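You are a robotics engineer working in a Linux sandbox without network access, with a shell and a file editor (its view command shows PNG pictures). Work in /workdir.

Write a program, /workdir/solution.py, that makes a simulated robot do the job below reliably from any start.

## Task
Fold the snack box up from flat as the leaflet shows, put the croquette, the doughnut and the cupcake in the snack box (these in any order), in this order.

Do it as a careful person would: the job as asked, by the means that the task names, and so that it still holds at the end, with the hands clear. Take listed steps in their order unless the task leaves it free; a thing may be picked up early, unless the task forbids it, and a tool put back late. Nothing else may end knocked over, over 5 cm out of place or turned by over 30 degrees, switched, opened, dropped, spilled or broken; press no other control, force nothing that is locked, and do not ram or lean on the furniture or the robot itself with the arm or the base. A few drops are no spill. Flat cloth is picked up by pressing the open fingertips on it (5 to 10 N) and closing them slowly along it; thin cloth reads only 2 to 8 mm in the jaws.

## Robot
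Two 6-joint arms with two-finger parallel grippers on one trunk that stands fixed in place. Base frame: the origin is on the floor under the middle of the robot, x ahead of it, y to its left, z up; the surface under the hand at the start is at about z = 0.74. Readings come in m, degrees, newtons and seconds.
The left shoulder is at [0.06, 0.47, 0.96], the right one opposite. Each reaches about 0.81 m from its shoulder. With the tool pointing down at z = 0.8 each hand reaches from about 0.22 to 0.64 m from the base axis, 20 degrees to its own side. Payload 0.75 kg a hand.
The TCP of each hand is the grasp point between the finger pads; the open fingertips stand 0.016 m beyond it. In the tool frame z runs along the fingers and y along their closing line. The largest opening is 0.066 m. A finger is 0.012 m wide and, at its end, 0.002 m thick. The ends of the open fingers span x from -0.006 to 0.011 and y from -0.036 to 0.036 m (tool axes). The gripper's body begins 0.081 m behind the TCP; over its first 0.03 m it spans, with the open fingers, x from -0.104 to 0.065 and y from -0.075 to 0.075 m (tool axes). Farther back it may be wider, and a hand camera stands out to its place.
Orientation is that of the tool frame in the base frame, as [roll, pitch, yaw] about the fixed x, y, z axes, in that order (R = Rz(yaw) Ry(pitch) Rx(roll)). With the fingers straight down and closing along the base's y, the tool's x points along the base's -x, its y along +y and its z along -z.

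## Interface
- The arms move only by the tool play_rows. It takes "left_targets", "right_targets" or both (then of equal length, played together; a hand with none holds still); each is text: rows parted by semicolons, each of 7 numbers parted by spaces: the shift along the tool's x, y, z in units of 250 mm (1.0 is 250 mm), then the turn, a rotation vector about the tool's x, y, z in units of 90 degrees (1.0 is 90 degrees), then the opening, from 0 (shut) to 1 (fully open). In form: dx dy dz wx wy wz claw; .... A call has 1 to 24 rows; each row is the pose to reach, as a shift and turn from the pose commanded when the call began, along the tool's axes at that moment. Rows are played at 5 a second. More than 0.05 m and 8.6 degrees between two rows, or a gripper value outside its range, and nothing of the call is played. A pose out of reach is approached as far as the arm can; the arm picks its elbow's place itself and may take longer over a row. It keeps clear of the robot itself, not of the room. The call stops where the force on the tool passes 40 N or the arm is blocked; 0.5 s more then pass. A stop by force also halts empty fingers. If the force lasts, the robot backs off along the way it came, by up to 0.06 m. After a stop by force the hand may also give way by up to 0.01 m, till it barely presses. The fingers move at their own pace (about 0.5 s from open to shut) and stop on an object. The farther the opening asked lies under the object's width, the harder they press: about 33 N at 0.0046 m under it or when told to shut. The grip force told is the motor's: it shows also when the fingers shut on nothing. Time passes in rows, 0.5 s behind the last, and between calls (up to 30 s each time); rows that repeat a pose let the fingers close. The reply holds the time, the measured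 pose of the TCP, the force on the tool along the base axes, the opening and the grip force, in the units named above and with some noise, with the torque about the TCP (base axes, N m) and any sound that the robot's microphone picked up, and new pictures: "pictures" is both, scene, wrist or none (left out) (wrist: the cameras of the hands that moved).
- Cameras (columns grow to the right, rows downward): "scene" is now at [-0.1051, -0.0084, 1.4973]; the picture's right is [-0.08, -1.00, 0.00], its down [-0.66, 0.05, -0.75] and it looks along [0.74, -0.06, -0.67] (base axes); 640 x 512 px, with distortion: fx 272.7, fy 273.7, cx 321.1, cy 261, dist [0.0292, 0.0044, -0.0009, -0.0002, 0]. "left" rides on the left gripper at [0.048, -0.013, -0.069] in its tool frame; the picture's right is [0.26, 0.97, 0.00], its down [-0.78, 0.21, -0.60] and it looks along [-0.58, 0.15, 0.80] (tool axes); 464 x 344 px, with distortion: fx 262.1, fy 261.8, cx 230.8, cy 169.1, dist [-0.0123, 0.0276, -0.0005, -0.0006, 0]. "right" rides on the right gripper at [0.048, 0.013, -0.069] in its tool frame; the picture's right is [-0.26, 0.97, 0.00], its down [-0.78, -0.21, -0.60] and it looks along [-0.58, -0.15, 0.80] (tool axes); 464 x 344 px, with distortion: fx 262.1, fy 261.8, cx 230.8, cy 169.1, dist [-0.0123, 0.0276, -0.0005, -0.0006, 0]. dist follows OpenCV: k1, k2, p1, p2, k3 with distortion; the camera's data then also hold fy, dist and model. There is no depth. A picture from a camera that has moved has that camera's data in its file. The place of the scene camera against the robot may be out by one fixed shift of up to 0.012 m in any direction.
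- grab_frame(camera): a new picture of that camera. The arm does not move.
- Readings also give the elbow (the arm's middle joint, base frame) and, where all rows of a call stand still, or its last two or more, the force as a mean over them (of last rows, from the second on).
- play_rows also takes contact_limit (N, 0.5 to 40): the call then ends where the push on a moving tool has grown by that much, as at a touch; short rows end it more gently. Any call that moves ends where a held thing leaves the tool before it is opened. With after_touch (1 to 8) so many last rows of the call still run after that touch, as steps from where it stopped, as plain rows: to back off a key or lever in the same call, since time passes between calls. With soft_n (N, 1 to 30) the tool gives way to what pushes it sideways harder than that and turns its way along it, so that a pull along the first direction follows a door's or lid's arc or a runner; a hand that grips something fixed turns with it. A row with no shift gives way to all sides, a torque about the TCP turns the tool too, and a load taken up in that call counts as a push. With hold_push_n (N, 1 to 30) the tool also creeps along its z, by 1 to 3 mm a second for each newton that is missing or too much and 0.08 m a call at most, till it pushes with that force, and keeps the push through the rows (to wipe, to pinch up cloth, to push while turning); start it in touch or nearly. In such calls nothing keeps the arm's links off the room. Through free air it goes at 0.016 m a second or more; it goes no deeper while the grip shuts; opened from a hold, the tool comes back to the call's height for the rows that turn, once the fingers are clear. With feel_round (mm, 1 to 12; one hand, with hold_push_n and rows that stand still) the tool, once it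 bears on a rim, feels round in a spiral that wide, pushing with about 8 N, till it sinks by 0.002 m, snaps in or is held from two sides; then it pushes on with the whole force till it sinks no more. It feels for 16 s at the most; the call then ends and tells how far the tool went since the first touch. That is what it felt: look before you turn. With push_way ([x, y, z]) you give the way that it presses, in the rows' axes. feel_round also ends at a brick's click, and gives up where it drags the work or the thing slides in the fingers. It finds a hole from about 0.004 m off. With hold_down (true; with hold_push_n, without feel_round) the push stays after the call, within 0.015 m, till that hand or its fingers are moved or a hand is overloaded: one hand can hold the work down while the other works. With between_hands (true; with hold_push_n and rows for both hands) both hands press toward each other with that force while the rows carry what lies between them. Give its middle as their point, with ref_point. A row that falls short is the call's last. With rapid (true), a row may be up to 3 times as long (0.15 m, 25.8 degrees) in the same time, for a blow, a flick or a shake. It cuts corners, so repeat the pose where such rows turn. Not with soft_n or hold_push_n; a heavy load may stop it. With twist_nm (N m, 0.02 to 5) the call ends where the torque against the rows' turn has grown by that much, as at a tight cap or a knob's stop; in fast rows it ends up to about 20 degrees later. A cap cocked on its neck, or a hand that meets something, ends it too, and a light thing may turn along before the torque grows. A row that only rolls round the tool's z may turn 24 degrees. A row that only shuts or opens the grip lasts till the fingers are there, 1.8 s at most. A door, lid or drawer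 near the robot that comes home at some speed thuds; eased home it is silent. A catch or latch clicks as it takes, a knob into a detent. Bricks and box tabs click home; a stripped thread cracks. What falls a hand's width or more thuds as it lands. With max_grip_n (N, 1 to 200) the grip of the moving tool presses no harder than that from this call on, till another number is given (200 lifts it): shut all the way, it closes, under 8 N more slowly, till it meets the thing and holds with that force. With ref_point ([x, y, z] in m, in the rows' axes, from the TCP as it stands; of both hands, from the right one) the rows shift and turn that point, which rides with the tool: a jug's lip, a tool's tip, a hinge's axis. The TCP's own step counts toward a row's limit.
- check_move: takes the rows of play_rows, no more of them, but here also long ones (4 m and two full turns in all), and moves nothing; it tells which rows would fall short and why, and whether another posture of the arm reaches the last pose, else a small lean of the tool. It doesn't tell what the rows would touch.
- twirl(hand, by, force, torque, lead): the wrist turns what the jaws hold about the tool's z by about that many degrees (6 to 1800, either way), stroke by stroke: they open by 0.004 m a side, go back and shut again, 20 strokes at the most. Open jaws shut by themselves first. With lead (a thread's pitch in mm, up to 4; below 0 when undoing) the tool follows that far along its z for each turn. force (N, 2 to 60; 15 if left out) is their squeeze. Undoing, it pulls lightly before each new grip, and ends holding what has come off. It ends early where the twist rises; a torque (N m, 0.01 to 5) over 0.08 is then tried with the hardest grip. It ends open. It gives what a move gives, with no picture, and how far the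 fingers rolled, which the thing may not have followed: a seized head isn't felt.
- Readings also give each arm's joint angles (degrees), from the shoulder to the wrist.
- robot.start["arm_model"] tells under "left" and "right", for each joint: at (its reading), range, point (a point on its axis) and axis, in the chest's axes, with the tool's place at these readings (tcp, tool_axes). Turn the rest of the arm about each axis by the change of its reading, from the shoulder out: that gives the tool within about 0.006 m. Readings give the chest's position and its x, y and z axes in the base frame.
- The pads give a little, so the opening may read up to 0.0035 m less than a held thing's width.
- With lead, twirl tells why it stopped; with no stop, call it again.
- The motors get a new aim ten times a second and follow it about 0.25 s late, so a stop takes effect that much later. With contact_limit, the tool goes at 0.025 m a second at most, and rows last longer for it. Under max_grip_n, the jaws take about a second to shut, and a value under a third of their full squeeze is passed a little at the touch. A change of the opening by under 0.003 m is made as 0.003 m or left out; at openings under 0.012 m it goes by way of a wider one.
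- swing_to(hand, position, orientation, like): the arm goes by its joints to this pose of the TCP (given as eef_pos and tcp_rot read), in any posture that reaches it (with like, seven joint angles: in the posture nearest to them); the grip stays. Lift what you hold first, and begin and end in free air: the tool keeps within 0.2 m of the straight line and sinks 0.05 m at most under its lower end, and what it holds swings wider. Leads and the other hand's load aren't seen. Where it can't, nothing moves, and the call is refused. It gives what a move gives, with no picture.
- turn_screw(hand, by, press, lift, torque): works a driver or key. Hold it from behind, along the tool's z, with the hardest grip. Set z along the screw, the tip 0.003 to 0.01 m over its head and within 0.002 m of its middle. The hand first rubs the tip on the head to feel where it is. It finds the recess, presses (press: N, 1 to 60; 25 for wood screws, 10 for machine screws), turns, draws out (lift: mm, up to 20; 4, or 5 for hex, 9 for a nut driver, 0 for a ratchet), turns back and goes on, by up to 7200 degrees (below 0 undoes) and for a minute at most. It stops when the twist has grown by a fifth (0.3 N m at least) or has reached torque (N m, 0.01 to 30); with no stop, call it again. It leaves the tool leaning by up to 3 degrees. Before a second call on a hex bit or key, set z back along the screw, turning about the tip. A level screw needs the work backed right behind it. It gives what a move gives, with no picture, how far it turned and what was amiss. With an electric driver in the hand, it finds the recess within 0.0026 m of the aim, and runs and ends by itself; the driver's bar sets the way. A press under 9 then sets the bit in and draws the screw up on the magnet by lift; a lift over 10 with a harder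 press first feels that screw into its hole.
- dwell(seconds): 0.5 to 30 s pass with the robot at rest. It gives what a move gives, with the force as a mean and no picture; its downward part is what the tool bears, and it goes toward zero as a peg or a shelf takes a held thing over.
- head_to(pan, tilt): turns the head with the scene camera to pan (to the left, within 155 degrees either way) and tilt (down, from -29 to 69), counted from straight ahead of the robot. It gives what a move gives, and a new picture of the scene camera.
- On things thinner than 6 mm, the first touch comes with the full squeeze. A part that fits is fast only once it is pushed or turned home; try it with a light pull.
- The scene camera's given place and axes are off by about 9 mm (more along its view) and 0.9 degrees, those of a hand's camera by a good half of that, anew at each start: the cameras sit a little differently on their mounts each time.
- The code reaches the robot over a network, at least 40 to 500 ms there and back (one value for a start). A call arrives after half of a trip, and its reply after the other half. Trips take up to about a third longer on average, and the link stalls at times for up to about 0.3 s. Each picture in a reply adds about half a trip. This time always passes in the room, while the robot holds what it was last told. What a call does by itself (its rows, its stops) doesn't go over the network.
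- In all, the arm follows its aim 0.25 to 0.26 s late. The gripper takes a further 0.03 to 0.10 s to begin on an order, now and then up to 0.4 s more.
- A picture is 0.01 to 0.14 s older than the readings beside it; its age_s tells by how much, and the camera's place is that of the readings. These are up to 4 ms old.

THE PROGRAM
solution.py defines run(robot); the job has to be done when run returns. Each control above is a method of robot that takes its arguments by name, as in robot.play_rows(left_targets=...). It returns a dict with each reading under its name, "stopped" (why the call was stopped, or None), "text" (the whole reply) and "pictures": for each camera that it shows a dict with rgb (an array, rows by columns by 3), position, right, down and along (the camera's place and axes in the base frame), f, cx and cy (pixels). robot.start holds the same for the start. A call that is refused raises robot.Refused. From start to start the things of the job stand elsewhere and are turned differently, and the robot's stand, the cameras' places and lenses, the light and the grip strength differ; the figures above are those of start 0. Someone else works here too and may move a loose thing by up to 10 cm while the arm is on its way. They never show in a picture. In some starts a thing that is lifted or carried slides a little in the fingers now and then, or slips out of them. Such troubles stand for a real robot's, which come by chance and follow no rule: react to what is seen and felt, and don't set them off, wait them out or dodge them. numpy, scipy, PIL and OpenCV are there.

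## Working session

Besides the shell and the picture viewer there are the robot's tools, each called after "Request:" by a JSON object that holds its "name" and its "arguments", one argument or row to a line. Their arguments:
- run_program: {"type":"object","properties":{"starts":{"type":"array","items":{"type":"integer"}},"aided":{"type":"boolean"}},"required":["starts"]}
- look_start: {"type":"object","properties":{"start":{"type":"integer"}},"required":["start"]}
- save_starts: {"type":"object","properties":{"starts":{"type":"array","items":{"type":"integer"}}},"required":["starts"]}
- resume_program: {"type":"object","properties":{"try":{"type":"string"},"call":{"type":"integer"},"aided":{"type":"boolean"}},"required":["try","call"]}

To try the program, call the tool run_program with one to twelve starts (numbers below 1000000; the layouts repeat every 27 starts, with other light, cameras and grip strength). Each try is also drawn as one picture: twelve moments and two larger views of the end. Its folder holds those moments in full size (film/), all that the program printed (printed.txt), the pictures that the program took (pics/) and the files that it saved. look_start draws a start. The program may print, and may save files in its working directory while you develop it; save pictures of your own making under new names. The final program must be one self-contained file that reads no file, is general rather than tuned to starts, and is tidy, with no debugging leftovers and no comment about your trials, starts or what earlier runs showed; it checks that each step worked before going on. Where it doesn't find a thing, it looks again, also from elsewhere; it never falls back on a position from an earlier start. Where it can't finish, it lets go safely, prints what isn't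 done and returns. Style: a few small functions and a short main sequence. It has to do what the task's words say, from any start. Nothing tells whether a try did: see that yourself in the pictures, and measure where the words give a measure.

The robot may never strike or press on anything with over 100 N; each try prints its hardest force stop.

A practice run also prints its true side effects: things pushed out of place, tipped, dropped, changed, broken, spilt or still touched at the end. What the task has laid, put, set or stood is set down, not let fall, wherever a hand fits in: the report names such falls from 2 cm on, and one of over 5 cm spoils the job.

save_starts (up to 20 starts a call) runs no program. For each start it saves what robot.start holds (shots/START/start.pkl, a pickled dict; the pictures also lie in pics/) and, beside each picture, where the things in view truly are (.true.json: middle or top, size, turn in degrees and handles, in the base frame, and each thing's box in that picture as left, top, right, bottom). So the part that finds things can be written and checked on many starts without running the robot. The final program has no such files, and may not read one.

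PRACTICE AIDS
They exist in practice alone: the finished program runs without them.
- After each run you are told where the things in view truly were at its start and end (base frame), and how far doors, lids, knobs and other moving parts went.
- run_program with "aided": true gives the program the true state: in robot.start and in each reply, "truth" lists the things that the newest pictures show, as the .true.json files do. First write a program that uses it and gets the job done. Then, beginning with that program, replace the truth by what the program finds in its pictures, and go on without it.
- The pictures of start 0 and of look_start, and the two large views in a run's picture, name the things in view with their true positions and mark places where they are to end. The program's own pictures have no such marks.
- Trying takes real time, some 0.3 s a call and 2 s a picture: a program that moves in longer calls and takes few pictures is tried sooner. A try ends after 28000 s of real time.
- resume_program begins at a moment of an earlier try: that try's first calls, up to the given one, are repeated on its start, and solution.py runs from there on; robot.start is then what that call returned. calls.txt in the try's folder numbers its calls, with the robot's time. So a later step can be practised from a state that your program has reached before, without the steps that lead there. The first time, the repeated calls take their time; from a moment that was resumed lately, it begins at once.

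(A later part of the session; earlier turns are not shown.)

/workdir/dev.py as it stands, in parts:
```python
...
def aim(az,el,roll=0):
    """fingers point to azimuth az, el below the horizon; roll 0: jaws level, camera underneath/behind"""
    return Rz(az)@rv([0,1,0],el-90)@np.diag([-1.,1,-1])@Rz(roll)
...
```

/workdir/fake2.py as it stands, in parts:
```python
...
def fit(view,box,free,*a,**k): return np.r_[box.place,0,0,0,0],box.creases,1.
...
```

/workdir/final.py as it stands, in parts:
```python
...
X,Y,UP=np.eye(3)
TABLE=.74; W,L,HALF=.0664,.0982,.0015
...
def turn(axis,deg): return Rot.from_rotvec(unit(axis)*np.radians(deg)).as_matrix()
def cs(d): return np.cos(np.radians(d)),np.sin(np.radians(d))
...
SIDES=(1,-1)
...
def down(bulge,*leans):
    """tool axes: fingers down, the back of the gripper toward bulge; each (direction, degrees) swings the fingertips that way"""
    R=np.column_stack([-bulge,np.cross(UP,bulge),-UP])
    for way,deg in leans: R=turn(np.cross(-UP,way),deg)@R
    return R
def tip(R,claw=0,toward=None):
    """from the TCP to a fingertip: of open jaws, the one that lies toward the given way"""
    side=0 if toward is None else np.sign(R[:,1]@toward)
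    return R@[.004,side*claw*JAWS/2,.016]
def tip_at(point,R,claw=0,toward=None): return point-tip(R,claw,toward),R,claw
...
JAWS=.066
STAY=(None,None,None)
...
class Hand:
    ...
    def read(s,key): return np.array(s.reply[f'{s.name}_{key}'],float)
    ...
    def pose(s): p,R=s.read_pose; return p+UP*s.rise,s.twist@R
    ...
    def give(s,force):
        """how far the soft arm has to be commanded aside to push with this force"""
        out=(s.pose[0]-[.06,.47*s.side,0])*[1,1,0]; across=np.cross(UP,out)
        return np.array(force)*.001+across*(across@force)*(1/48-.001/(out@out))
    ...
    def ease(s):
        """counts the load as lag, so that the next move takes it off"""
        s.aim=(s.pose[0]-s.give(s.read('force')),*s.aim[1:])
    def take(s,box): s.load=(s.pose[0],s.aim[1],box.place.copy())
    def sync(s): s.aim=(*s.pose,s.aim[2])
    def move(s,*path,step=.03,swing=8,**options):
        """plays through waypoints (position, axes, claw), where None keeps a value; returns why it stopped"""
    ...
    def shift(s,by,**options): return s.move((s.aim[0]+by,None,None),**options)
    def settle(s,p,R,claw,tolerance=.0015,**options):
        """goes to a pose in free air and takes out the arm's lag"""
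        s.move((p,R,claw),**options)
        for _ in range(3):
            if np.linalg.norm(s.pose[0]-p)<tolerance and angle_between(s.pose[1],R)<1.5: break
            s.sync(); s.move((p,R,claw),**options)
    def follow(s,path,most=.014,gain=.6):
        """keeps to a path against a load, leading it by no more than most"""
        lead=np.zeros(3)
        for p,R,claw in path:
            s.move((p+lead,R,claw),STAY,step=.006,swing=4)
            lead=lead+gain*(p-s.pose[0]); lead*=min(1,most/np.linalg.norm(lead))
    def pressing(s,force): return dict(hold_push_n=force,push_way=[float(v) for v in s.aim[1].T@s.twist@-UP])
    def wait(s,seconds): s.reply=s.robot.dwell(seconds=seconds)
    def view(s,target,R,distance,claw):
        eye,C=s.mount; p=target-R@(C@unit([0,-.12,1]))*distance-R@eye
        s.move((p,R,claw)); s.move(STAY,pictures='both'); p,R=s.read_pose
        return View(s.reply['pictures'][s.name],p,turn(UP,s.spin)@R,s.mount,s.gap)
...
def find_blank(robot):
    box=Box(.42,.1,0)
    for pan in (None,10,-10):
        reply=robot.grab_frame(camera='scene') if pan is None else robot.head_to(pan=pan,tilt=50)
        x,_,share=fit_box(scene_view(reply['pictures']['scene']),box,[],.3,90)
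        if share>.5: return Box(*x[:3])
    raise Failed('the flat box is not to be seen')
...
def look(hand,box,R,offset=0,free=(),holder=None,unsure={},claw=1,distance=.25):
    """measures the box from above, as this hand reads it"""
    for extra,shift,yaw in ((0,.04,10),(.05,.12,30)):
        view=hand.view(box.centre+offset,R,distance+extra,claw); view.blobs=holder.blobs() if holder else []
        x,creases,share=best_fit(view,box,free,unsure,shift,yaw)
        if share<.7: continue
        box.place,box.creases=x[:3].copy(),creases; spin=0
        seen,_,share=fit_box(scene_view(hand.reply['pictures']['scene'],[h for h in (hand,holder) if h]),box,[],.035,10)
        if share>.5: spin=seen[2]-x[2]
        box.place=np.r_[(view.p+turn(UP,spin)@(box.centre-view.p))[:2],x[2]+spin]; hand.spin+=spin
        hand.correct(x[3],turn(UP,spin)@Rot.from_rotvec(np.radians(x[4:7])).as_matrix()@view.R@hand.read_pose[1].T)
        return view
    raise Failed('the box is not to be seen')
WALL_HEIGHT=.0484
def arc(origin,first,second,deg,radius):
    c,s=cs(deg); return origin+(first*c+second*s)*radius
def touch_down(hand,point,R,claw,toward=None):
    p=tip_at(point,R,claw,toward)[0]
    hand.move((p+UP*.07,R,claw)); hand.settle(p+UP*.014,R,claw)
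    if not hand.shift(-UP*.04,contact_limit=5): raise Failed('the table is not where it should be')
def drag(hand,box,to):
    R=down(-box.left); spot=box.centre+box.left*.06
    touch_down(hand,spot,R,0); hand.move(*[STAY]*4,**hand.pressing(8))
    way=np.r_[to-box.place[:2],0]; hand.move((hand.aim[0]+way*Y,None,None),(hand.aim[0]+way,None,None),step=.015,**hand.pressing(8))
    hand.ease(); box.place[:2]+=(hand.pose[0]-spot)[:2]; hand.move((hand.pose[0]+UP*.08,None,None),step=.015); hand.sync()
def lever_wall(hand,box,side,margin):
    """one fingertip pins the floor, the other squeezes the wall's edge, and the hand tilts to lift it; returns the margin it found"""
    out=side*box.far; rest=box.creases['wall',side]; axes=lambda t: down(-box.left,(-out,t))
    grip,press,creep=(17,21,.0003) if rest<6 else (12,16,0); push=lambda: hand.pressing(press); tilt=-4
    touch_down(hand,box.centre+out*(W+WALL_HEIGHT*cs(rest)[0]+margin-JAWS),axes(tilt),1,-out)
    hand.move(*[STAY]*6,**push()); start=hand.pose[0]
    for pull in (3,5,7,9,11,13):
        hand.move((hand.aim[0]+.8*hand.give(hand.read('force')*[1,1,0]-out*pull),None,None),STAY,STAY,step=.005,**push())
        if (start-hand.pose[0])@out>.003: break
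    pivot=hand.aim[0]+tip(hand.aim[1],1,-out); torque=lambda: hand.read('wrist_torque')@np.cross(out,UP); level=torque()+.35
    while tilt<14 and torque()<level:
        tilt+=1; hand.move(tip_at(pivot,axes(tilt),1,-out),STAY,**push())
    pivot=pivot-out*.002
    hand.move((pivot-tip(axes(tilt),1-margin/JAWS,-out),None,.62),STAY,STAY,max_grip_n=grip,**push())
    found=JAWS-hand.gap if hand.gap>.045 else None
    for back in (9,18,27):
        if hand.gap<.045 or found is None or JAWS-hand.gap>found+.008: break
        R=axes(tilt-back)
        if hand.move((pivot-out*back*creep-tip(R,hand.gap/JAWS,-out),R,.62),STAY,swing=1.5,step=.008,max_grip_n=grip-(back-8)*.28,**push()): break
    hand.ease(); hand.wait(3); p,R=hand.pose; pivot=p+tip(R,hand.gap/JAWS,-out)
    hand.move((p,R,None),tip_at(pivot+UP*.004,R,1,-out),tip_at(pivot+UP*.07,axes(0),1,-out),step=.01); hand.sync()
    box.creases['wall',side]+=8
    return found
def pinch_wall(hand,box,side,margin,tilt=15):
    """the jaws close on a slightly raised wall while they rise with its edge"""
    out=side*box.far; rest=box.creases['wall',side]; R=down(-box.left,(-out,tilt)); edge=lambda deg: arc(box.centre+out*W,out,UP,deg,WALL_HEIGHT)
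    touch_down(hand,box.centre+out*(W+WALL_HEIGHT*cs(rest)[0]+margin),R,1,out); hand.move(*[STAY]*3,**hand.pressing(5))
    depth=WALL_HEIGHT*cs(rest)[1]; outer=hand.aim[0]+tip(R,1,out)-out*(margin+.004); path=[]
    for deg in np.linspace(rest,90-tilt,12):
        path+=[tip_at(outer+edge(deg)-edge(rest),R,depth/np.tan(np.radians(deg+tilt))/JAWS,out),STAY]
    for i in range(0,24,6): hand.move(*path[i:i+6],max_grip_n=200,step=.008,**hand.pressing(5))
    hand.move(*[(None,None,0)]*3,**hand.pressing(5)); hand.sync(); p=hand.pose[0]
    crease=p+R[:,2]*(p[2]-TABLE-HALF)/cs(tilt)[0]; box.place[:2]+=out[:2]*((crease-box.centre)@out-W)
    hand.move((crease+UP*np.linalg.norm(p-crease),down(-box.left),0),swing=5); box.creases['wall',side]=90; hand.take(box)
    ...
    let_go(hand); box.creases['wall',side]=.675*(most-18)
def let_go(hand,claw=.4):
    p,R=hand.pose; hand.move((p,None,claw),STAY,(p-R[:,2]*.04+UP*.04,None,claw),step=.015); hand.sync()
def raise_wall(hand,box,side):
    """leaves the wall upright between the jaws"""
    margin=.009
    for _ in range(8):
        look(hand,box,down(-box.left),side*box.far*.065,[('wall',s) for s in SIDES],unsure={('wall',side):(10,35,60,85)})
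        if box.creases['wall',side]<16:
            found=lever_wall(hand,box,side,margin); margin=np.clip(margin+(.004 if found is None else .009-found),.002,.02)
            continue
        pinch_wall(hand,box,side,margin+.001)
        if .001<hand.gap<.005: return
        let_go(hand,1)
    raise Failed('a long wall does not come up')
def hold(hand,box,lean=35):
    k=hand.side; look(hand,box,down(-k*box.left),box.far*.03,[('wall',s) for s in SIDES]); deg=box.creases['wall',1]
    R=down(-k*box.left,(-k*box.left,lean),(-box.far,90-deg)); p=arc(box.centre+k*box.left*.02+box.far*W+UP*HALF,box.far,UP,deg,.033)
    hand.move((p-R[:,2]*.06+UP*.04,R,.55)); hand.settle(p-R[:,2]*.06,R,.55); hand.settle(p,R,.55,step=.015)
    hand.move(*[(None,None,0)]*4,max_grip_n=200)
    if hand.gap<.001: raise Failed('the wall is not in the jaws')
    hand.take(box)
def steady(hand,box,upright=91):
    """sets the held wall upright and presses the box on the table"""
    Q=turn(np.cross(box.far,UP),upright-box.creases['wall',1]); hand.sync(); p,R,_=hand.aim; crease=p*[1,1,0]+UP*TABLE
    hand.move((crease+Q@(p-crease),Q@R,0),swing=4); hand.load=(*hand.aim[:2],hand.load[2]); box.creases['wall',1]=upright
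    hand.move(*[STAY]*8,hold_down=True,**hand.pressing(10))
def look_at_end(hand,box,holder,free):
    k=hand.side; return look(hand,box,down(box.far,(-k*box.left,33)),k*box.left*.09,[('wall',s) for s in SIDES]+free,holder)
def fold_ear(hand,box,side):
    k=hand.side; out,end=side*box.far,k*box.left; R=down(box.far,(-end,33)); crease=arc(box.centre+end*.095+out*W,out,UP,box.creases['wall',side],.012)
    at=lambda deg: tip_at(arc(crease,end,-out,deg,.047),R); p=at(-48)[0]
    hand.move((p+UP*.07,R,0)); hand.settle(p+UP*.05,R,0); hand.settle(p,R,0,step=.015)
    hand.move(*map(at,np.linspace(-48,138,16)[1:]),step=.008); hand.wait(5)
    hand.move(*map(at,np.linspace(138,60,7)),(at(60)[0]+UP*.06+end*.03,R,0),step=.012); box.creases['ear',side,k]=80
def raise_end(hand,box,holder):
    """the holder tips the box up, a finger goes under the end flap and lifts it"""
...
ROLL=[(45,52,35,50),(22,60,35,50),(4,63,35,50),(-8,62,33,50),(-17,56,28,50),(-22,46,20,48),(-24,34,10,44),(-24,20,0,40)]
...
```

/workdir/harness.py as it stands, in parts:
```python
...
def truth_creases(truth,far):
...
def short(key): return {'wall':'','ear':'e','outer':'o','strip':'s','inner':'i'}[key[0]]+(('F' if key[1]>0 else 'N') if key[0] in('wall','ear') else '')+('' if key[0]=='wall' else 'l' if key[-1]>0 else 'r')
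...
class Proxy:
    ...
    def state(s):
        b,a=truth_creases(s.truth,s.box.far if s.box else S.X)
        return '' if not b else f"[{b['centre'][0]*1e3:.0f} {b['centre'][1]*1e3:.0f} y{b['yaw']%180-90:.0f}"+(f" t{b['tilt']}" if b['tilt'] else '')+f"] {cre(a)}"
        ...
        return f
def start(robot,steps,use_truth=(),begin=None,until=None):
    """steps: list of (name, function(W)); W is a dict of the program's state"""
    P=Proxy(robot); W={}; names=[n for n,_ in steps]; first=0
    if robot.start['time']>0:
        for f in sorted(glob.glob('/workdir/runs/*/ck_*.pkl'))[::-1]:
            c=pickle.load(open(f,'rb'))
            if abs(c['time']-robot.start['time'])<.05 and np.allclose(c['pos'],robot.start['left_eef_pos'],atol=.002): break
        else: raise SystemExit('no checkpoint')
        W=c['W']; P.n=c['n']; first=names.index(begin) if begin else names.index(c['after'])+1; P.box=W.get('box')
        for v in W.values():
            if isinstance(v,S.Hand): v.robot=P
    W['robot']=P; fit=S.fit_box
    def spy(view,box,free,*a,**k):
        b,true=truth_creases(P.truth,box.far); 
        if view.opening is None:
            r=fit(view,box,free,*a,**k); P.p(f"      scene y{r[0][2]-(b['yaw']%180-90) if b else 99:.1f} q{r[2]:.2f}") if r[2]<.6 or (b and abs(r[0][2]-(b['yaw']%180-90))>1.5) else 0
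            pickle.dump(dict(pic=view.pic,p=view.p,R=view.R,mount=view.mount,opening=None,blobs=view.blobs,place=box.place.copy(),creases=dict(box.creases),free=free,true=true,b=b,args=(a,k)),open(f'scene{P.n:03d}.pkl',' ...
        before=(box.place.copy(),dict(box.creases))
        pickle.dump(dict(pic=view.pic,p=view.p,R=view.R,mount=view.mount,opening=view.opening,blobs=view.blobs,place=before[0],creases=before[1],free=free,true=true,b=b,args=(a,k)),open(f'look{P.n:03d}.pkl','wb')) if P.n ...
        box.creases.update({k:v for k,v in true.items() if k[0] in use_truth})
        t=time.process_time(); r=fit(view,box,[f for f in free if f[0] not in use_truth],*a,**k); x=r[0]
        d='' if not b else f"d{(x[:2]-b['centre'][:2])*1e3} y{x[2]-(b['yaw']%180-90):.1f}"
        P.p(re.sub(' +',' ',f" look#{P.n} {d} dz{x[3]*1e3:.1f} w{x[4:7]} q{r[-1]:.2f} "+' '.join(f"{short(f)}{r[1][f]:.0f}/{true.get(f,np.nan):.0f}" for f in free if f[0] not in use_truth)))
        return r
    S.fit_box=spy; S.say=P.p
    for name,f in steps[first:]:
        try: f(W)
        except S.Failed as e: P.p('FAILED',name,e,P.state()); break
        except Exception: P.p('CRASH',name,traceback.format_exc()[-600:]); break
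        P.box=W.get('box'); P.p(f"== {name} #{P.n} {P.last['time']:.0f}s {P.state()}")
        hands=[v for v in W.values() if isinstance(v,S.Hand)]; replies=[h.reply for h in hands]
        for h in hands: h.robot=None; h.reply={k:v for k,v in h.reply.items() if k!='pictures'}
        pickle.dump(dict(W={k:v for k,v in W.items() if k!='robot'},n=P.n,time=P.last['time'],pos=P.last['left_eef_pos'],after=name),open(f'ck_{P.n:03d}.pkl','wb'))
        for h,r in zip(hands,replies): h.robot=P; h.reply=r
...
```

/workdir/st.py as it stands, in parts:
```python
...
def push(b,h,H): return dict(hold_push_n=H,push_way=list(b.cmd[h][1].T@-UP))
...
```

```bash
cd /workdir && cat runs/061_start16/out.txt | cut -c1-200; ls runs/061_start16 | head -50; cat fake2.py; cat show.py
```

```text
 look#4 d[6.8 5.8] y2.3 dz-0.3 w[ 0.7 -1.6 -0. ] q0.91 
== init #11 21s [376 264 y-6] 
 look#13 d[0.7 5.7] y0.9 dz-2.1 w[ 0.6 -1.4 -0. ] q0.88 F-1/0 N-0/0
 look#39 d[0.2 4.8] y-0.1 dz-3.3 w[ 0.4 -1.6 -0. ] q0.93 F-0/0 N13/13
 look#65 d[0.6 5.5] y1.4 dz-3.6 w[ 0.3 -1.6 -0. ] q0.94 F-0/0 N23/22
      scene y1.6 q0.70
== near #78 119s [417 265 y-8] N85
== near2 #85 135s [403 302 y-2] N84 eNl-5 eNr-5
 look#87 d[-1.4 3.8] y1.3 dz-2.0 w[1. 0. 0.] q0.89 F-4/1 N85/84
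 look#120 d[-2.9 3.8] y0.5 dz-2.2 w[ 0.9 -0.2 0. ] q0.90 F14/15 N85/84
 look#151 d[-1.9 3.1] y0.9 dz-2.8 w[ 0.8 -0.6 0. ] q0.87 F24/23 N85/84
== far #168 261s [341 311 y0] F74 N84 eNl-5 eNr-5
 look#170 d[0.6 2.1] y-0.1 dz-4.8 w[ 0.1 -1.3 -0. ] q0.91 F79/74 N85/84
== hold1 #183 280s [390 159 y1] F88 N83 eNl-5 eNr-5
 look#185 d[-26.1 6.4] y6.9 dz5.2 w[ 3. 2. -0.] q0.89 F89/88 N78/83
== ears1 #209 332s [391 158 y1] F89 N81 eFr95 eNr77
 look#211 d[-7. 1.3] y-0.4 dz4.7 w[ 3.7 2. -0. ] q0.94 F90/89 N74/81
== raise1 #232 368s [399 156 y1] F90 N79 or49 eFr95 eNr78
 look#242 d[-10.1 3. ] y0.6 dz4.5 w[ 3.8 1.6 -0. ] q0.90 F92/91 N77/79
== slide #242 378s [395 88 y0] F91 N79 or48 eFr95 eNr77
 ! #261 407s roll_end:368 r[385 -4 29] F[ -6 -10 15] o9 g19 [398 89 y-1] F92 N87 or90 sr79 ir101 eFr90 eNl-5 eNr90 heard: click, click
 look#265 d[-9.3 1.8] y0.7 dz4.3 w[ 3.8 1.6 -0. ] q0.88 F94/92 N74/88
== roll1 #265 413s [399 89 y-1] F92 N88 or90 sr79 ir100 eFr90 eNl-5 eNr90
calls.txt
ck_011.pkl
ck_078.pkl
ck_085.pkl
ck_168.pkl
ck_183.pkl
ck_209.pkl
ck_232.pkl
ck_242.pkl
ck_265.pkl
film
film.png
log.txt
look004.pkl
look013.pkl
look039.pkl
look065.pkl
look087.pkl
look120.pkl
look151.pkl
look170.pkl
look185.pkl
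look211.pkl
look242.pkl
look265.pkl
out.txt
pics
printed.txt
scene001.pkl
scene004.pkl
scene013.pkl
scene039.pkl
scene065.pkl
scene087.pkl
scene120.pkl
scene151.pkl
scene170.pkl
scene185.pkl
scene211.pkl
scene242.pkl
scene265.pkl
solution.py
"""kinematic dry run of solution.py with the box following the program's own belief"""
import sys,os,re
sys.path.insert(0,'/workdir')
src=open('/workdir/fake.py').read().split("os.makedirs")[0]; exec(src)
import final as S, harness as H
def fit(view,box,free,*a,**k): return np.r_[box.place,0,0,0,0],box.creases,1.
S.fit_box=fit
S.find_blank=lambda r: (lambda t: S.Box(*t['centre'][:2],t['yaw']%180-90))([t for t in r.start['truth'] if t['name']=='snack box'][0])
H.truth_creases=lambda *a:(None,{})
S.Hand.gap=property(lambda s: max(float(s.read('opening')),.002 ))
os.makedirs('/tmp/fake',exist_ok=True); os.chdir('/tmp/fake')
f=Fake(int(sys.argv[1])); runpy.run_path('/workdir/solution.py')['run'](f)
print(''.join(l[:150] for l in open('out.txt') if 'look#' not in l and 'stopped in row 1 row' not in l))
import sys,pickle,glob; sys.path.insert(0,'/workdir')
from final import *
import final as S, harness as H
from tools_v import montage
def load(f):
    d=pickle.load(open(f,'rb')); v=View(d['pic'],d['p'],d['R'],d['mount'],d['opening'],d['blobs']); box=Box(*d['place']); box.creases=dict(d['creases']); return d,v,box
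def path(a):
    r,s,n=a.split(':'); return f'/workdir/runs/{int(r):03d}_start{s}/look{int(n):03d}.pkl'
if __name__=='__main__':
    ims=[]; T='T' in sys.argv
    for a in [a for a in sys.argv[1:] if ':' in a]:
        d,v,box=load(path(a))
        if T: box.creases.update(d['true'])
        x,c,q=fit_box(v,box,[] if T else d['free'],*d['args'][0]); ims.append(v.drawn(x,c)); b=d['b']
        print(a,(x[:2]-b['centre'][:2])*1e3 if b else '',round(x[2]-(b['yaw']%180-90),1) if b else '',round(x[3]*1e3,1),x[4:6],'q%.2f'%q,H.cre(c),'|',H.cre(d['true']))
    montage(ims,min(3,len(ims)),'/workdir/v/a.png')
```

```bash
cd /workdir && ls runs/061_start16/pics | tail -8; ls runs/061_start16/film; python3 show.py T 61:16:185 61:16:211 61:16:242 61:16:265 61:15:288 61:15:313
```

```text
276_right.json
276_right.png
276_scene.json
276_scene.png
300_right.json
300_right.png
300_scene.json
300_scene.png
00_0s.png
01_16s.png
02_45s.png
03_67s.png
04_89s.png
05_112s.png
06_164s.png
07_194s.png
08_240s.png
09_284s.png
10_378s.png
11_413s.png
61:16:185 [-26.6   7.1] 6.8 5.6 [3.  2.2] q0.92 F88 N83 eNl-5 eNr-5 | F88 N83 eNr-5
61:16:211 [-7.3  1.6] -0.3 5.4 [3.6 2.1] q0.90 F89 N81 eFr95 eNl-5 eNr77 | F89 N81 eFr95 eNr77
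61:16:242 [-10.    3.1] 0.6 5.1 [3.8 1.6] q0.89 F91 N79 or48 eFr95 eNl-5 eNr77 | F91 N79 or48 eFr95 eNr77
61:16:265 [-8.5  1.7] 0.8 6.2 [3.4 1.4] q0.86 F92 N88 or90 sr79 ir100 eFr90 eNl-5 eNr90 | F92 N88 or90 sr79 ir100 eFr90 eNl-5 eNr90
61:15:288 [ 4.2 -0.5] 0.1 -3.2 [-0.7 -0.4] q0.88 F88 N76 or49 eFr91 eNr80 | F88 N76 or49 eFr91 eNr80
61:15:313 [ 5.2 -1.8] -1.1 2.7 [-0.9  1.4] q0.71 F88 N82 or52 sr35 eFr91 eNr81 | F88 N82 or52 sr35 eFr91 eNr81
```

View /workdir/v/a.png

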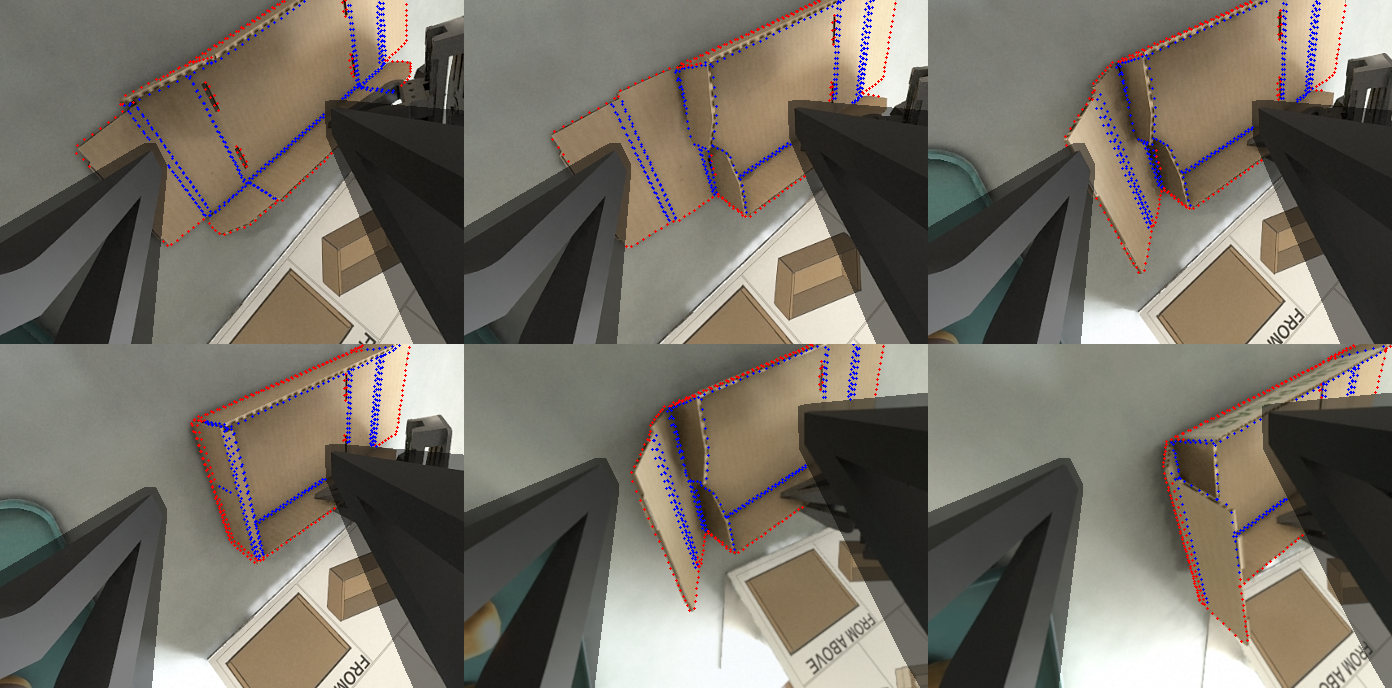

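```bash
cd /workdir
python3 - <<'E'
import re
s=open('parts/d_fold.py').read()
s=s.replace('''def touch_down(hand,point,R,claw,toward=None):
    p=tip_at(point,R,claw,toward)[0]
    hand.move((p+UP*.07,R,claw)); hand.settle(p+UP*.014,R,claw)
    if not hand.shift(-UP*.04,contact_limit=5)''','''def touch_down(hand,point,R,claw,toward=None,clear=0):
    p=tip_at(point,R,claw,toward)[0]
    hand.move((p+UP*(clear+.07),R,claw)); hand.settle(p+UP*(clear+.014),R,claw)
    if not hand.shift(-UP*(clear+.04),contact_limit=5)''')
s=s.replace("axes(tilt),1,-out)\n    hand.move(*[STAY]*6","axes(tilt),1,-out,WALL_HEIGHT*cs(rest)[1])\n    hand.move(*[STAY]*6")
a=s.index('def pinch_wall'); b=s.index('def let_go')
s=s[:a]+'''def swing(hand,crease,out,deg):
    """the waypoints that turn the hand about a long wall's crease, inward"""
    p,R,_=hand.aim
    return [(crease+Q@(p-crease),Q@R,None) for Q in (turn(np.cross(out,UP),d) for d in np.linspace(0,deg,9))]
def pinch_wall(hand,box,side,margin):
    """the jaws close on a partly raised wall while they rise with its edge; tells whether they got it flat between them"""
    out=side*box.far; rest=box.creases['wall',side]; tilt=min(15,90-rest); R=down(-box.left,(-out,tilt))
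    edge=lambda deg: arc(box.centre+out*W,out,UP,deg,WALL_HEIGHT); height=edge(rest)[2]-TABLE; depth=min(height,.027); push=lambda: hand.pressing(4)
    touch_down(hand,edge(rest)-UP*height+out*margin,R,1,out,height); table=hand.pose[0][2]+tip(R,1,out)[2]
    if height>depth+.004: hand.settle(hand.pose[0]+UP*(height-depth),R,1); push=dict
    else: hand.move(*[STAY]*3,**push())
    outer=hand.aim[0]+tip(R,1,out)-out*(margin+depth*np.tan(np.radians(tilt))); path=[]
    for deg in np.linspace(rest,90-tilt if height>.018 else rest+25,12):
        path+=[tip_at(outer+edge(deg)-edge(rest),R,.8*depth/np.tan(np.radians(deg+tilt))/JAWS,out),STAY]
    for i in range(0,24,6): hand.move(*path[i:i+6],max_grip_n=200,step=.008,**push())
    hand.move(*[(None,None,0)]*4,**hand.pressing(4)); hand.sync(); p=hand.pose[0]
    if hand.gap<.0045:
        crease=p+R[:,2]*(p[2]-TABLE-HALF)/cs(tilt)[0]; hand.move(*swing(hand,crease,out,tilt))
        box.place[:2]+=out[:2]*((crease-box.centre)@out-W); box.creases['wall',side]=90; hand.take(box)
        return hand.gap>.001
    outer=p+tip(R,hand.gap/JAWS,out); bent=np.degrees(np.arcsin(min(.9,(depth+outer[2]-table)/WALL_HEIGHT)))-5
    path=swing(hand,outer*[1,1,0]+UP*TABLE+out*(depth*cs(tilt)[1]-WALL_HEIGHT*cs(bent)[0]),out,np.clip(68-bent,20,45))
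    hand.move(*path,swing=4,**hand.pressing(4)); hand.wait(3); hand.move(*path[::-1],swing=4); box.creases['wall',side]=33
def carry(hand,box,to,yaw=0):
    """slides the box by its pinched wall"""
    p,R,place=hand.load; Q=turn(UP,yaw-place[2]); p=np.r_[to,TABLE]+Q@(p-[*place[:2],TABLE])
    hand.shift(UP*.012); hand.settle(p+UP*.006,Q@R,0,step=.02,swing=5,tolerance=.004); hand.move(*[STAY]*8,**hand.pressing(5)); hand.ease()
    box.place=np.r_[to+(hand.pose[0]-p)[:2],yaw]; hand.take(box)
def overfold(hand,box,side,most):
    """card springs back, so the pinched wall is bent well past upright"""
    hand.sync(); hand.shift(hand.give(-6*UP)); path=swing(hand,hand.aim[0]-UP*(hand.pose[0][2]-TABLE-HALF),side*box.far,most-90)
    hand.move(*path,step=.01); hand.wait(6); hand.move(*path[::-1],step=.01)
    let_go(hand); box.creases['wall',side]=.675*(most-18)
'''+s[b:]
s=s.replace('''        if box.creases['wall',side]<16:''','''        if box.creases['wall',side]<PINCHABLE:''').replace('''        pinch_wall(hand,box,side,margin+.001)
        if .001<hand.gap<.005: return
''','''        if pinch_wall(hand,box,side,margin+.001): return
''').replace("WALL_HEIGHT=.0484","WALL_HEIGHT=.0484; PINCHABLE=11")
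a=s.index('ROLL=')
s=s[:a]+'''ROLL=[(45,54,35,0),(22,64,35,25),(4,70,35,50),(-8,70,35,50),(-16,66,33,50),(-21,58,28,50),(-23,47,20,48),(-24,34,10,44),(-24,20,0,40)]
def roll_end(hand,box):
    end=hand.side*box.left; crease=box.centre+end*L
    at=lambda out,up,lean,gap: tip_at(crease+(end*out+UP*up)/1e3,down(box.far,(-end,lean)),gap/66,-end)
    hand.move(at(100,75,35,0)); hand.settle(*at(78,53,35,0))
    hand.follow([at(*point) for point in ROLL])
    for claw in (.45,.3,.15,0,0):
        hand.move((hand.aim[0]+.5*hand.give(hand.read('force')),None,claw),STAY,STAY,max_grip_n=20)
    for grip in (10,10,20,200): hand.move(*[STAY]*5,max_grip_n=grip,**hand.pressing(15))
    hand.sync(); let_go(hand); end=hand.side; box.creases.update({('outer',end):90,('strip',end):80,('inner',end):100,**{('ear',s,end):90 for s in SIDES}})
'''
open('parts/d_fold.py','w').write(s)
s=open('parts/c_look.py').read()
s=s.replace("if share>.5: spin=","if share>.4: spin=")
open('parts/c_look.py','w').write(s)
s=open('harness.py').read()
a=s.index("    W['robot']=P; fit"); b=s.index("    for name,f in steps")
s=s[:a]+'''    W['robot']=P; fit=S.fit_box; best=S.best_fit
    def spy(view,box,free,*a,**k):
        r=fit(view,box,free,*a,**k)
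        if view.opening is None:
            b,true=truth_creases(P.truth,box.far); P.p(f"      scene y{r[0][2]-(b['yaw']%180-90) if b else 99:.1f} q{r[2]:.2f}") if r[2]<.45 or (b and abs(r[0][2]-(b['yaw']%180-90))>2) else 0
            pickle.dump(dict(pic=view.pic,p=view.p,R=view.R,mount=view.mount,opening=None,blobs=view.blobs,place=box.place.copy(),creases=dict(box.creases),free=free,true=true,b=b,args=(a,k)),open(f'scene{P.n:03d}.pkl','wb'))
        return r
    def spy2(view,box,free,*a):
        b,true=truth_creases(P.truth,box.far)
        pickle.dump(dict(pic=view.pic,p=view.p,R=view.R,mount=view.mount,opening=view.opening,blobs=view.blobs,place=box.place.copy(),creases=dict(box.creases),free=free,true=true,b=b,unsure=a[0],args=(a[1:],{})),open(f'look{P.n:03d}.pkl','wb'))
        box.creases.update({k:v for k,v in true.items() if k[0] in use_truth})
        r=best(view,box,[f for f in free if f[0] not in use_truth],*a); x=r[0]
        d='' if not b else f"d{((x[:2]-b['centre'][:2])*1e3).round().astype(int)} y{x[2]-(b['yaw']%180-90):.0f}"
        (P.p if r[-1]<.8 or any(abs(r[1][f]-true.get(f,0))>8 for f in free) else lambda t: print('>>',t,file=P.log))(re.sub(' +',' ',f" look#{P.n} {d} dz{x[3]*1e3:.0f} w{x[4:6]} q{r[-1]:.2f} "+' '.join(f"{short(f)}{r[1][f]:.0f}/{true.get(f,np.nan):.0f}" for f in free if f[0] not in use_truth)))
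        return r
    S.fit_box=spy; S.best_fit=spy2; S.say=P.p
    def watch(name):
        f=getattr(S,name)
        def g(*a,**k):
            r=f(*a,**k); P.p(f"  {name} #{P.n} {'' if r is None else np.round(r,4)} o{a[0].gap*1e3:.0f} {P.state()}"); return r
        setattr(S,name,g)
    for n in watched: watch(n)
'''+s[b:]
s=s.replace("begin=None,until=None)","begin=None,until=None,watched=())")
open('harness.py','w').write(s)
E
cat > solution.py <<'E'
import sys; sys.path.insert(0,'/workdir')
import harness as H, final as S, numpy as np
from final import *
def init(W):
    r=W['robot']; W['L'],W['R']=Hand(r,'left'),Hand(r,'right')
    W['box']=box=find_blank(r); r.box=box; W['x']=max(box.place[0]-.04,.40); W['R'].move(([.33,-.3,1.],down(X),1))
    look(W['L'],box,down(-box.left),box.left*.03,distance=.3); drag(W['L'],box,[max(box.place[0]-.02,.38),.29+.06*min(box.far[1],0)])
def near(W): raise_wall(W['L'],W['box'],-1)
def near2(W): carry(W['L'],W['box'],[W['x'],.31]); overfold(W['L'],W['box'],-1,145)
def far(W): raise_wall(W['L'],W['box'],1); overfold(W['L'],W['box'],1,127)
def hold1(W): hold(W['L'],W['box']); carry(W['L'],W['box'],[.39,.165]); steady(W['L'],W['box'],88)
def ears(w,h,box):
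    look_at_end(w,box,h,[])
    for s in (-1,1): fold_ear(w,box,s)
def ears1(W): ears(W['R'],W['L'],W['box'])
def raise1(W): look_at_end(W['R'],W['box'],W['L'],[]); steady(W['L'],W['box']); raise_end(W['R'],W['box'],W['L'])
def slide(W): carry(W['L'],W['box'],[.385,.09]); steady(W['L'],W['box']); look_at_end(W['R'],W['box'],W['L'],[('outer',-1)])
def roll1(W): roll_end(W['R'],W['box']); look_at_end(W['R'],W['box'],W['L'],[('outer',-1)])
def hold2(W):
    L,R,box=W['L'],W['R'],W['box']; carry(L,box,[.39,.075]); let_go(L); L.move(([.33,.36,.95],down(X,(-Y,33)),1)); hold(R,box); steady(R,box,90)
def ears2(W): ears(W['L'],W['R'],W['box'])
def raise2(W): look_at_end(W['L'],W['box'],W['R'],[]); raise_end(W['L'],W['box'],W['R'])
def roll2(W): look_at_end(W['L'],W['box'],W['R'],[('outer',1)]); roll_end(W['L'],W['box']); look_at_end(W['L'],W['box'],W['R'],[('outer',1)])
STEPS=[(f.__name__,f) for f in (init,near,near2,far,hold1,ears1,raise1,slide,roll1,hold2,ears2,raise2,roll2)]
def run(robot): H.start(robot,STEPS,watched=('lever_wall','pinch_wall'))
E
python3 build.py && python3 fake2.py 16 2>&1 | tail -32; cat fake.py
```

```text
== init #9 0s 
  lever_wall #38  o66 
  lever_wall #67  o66 
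CRASH near nc(a, 'round', decimals=decimals, out=out)
numpy._core._exceptions._UFuncOutputCastingError: Cannot cast ufunc 'multiply' output from dtype('float64') to dtype('bool') with casting rule 'same_k

import sys,os,runpy,copy
sys.path.insert(0,'/workdir')
from dev import *
class Fake:
    class Refused(Exception): pass
    def __init__(s,n):
        s.start=pickle.load(open(f'/workdir/shots/{n}/start.pkl','rb'))
        T={}
        for c in ['scene','left','right']:
            for t in json.load(open(f'/workdir/shots/{n}/pics/000_{c}.true.json'))['things']: T[t['name']]=t
        s.start['truth']=list(T.values()); s.P={h:pose(s.start,h) for h in HANDS}; s.g={h:1 for h in HANDS}; s.n=0; s.warn=set()
    def reply(s,stopped=None):
        r={k:v for k,v in s.start.items() if k!='arm_model'}; r['stopped']=stopped; r['text']='time'; r['pictures']=s.start['pictures']; s.n+=1
        for h in HANDS:
            p,R=s.P[h]; r[h+'_eef_pos']=list(p); r[h+'_tcp_rot']=list(Rot.from_matrix(R).as_euler('xyz',degrees=True)); r[h+'_opening']=s.g[h]*.066
            r[h+'_joint angles']=list(np.insert(joints(h,p,R)[0],2,0))
        return r
    def play_rows(s,left_targets=None,right_targets=None,contact_limit=None,**k):
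        stopped=None
        for h,t in (('left',left_targets),('right',right_targets)):
            if not t: continue
            p0,R0=s.P[h]; rows=np.array([r.split() for r in t.split(';')],float); assert len(rows)<=24
            for i,r in enumerate(rows):
                p,R=p0+R0@r[:3]*.25,R0@Rot.from_rotvec(r[3:6]*np.pi/2).as_matrix(); s.g[h]=r[6]
                z=(p+tip(R,low(R),r[6]))[2]
                if z<.741: 
                    p=p+[0,0,.741-z]
                    if contact_limit: stopped=f"stopped in row {i+1} row's line"
                s.P[h]=(p,R); q,m=joints(h,p,R)
                if (m<.005 or q[4]<10 or q[4]>122 or abs(q[5])>172 or q[1]>69 or abs(q[3])>150) and (s.n//12,h) not in s.warn: s.warn.add((s.n//12,h)); print('call',s.n+1,h,J(h,p,R))
                if stopped: break
        return s.reply(stopped)
    def swing_to(s,hand,position,orientation,like=None):
        s.P[hand]=(np.array(position),Rot.from_euler('xyz',orientation,degrees=True).as_matrix()); return s.reply()
    def __getattr__(s,n): return lambda **k: s.reply()
os.makedirs('/tmp/fake',exist_ok=True); os.chdir('/tmp/fake')
runpy.run_path('/workdir/solution.py')['run'](Fake(int(sys.argv[1]))); print('fake ok')
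```

```bash
cd /workdir && sed -i 's/np.round(r,4)/round(float(r),4)/' harness.py && python3 fake2.py 16 2>&1 | tail -42
```

```text
== init #9 0s 
  lever_wall #38  o66 
  lever_wall #67  o66 
  pinch_wall #79 1.0 o2 
== near #79 0s 
== near2 #87 0s 
  lever_wall #115  o66 
  lever_wall #143  o66 
  pinch_wall #155 1.0 o2 
== far #160 0s 
== hold1 #171 0s 
== ears1 #187 0s 
== raise1 #205 0s 
== slide #212 0s 
== roll1 #235 0s 
== hold2 #248 0s 
== ears2 #264 0s 
== raise2 #280 0s 
== roll2 #305 0s 
```

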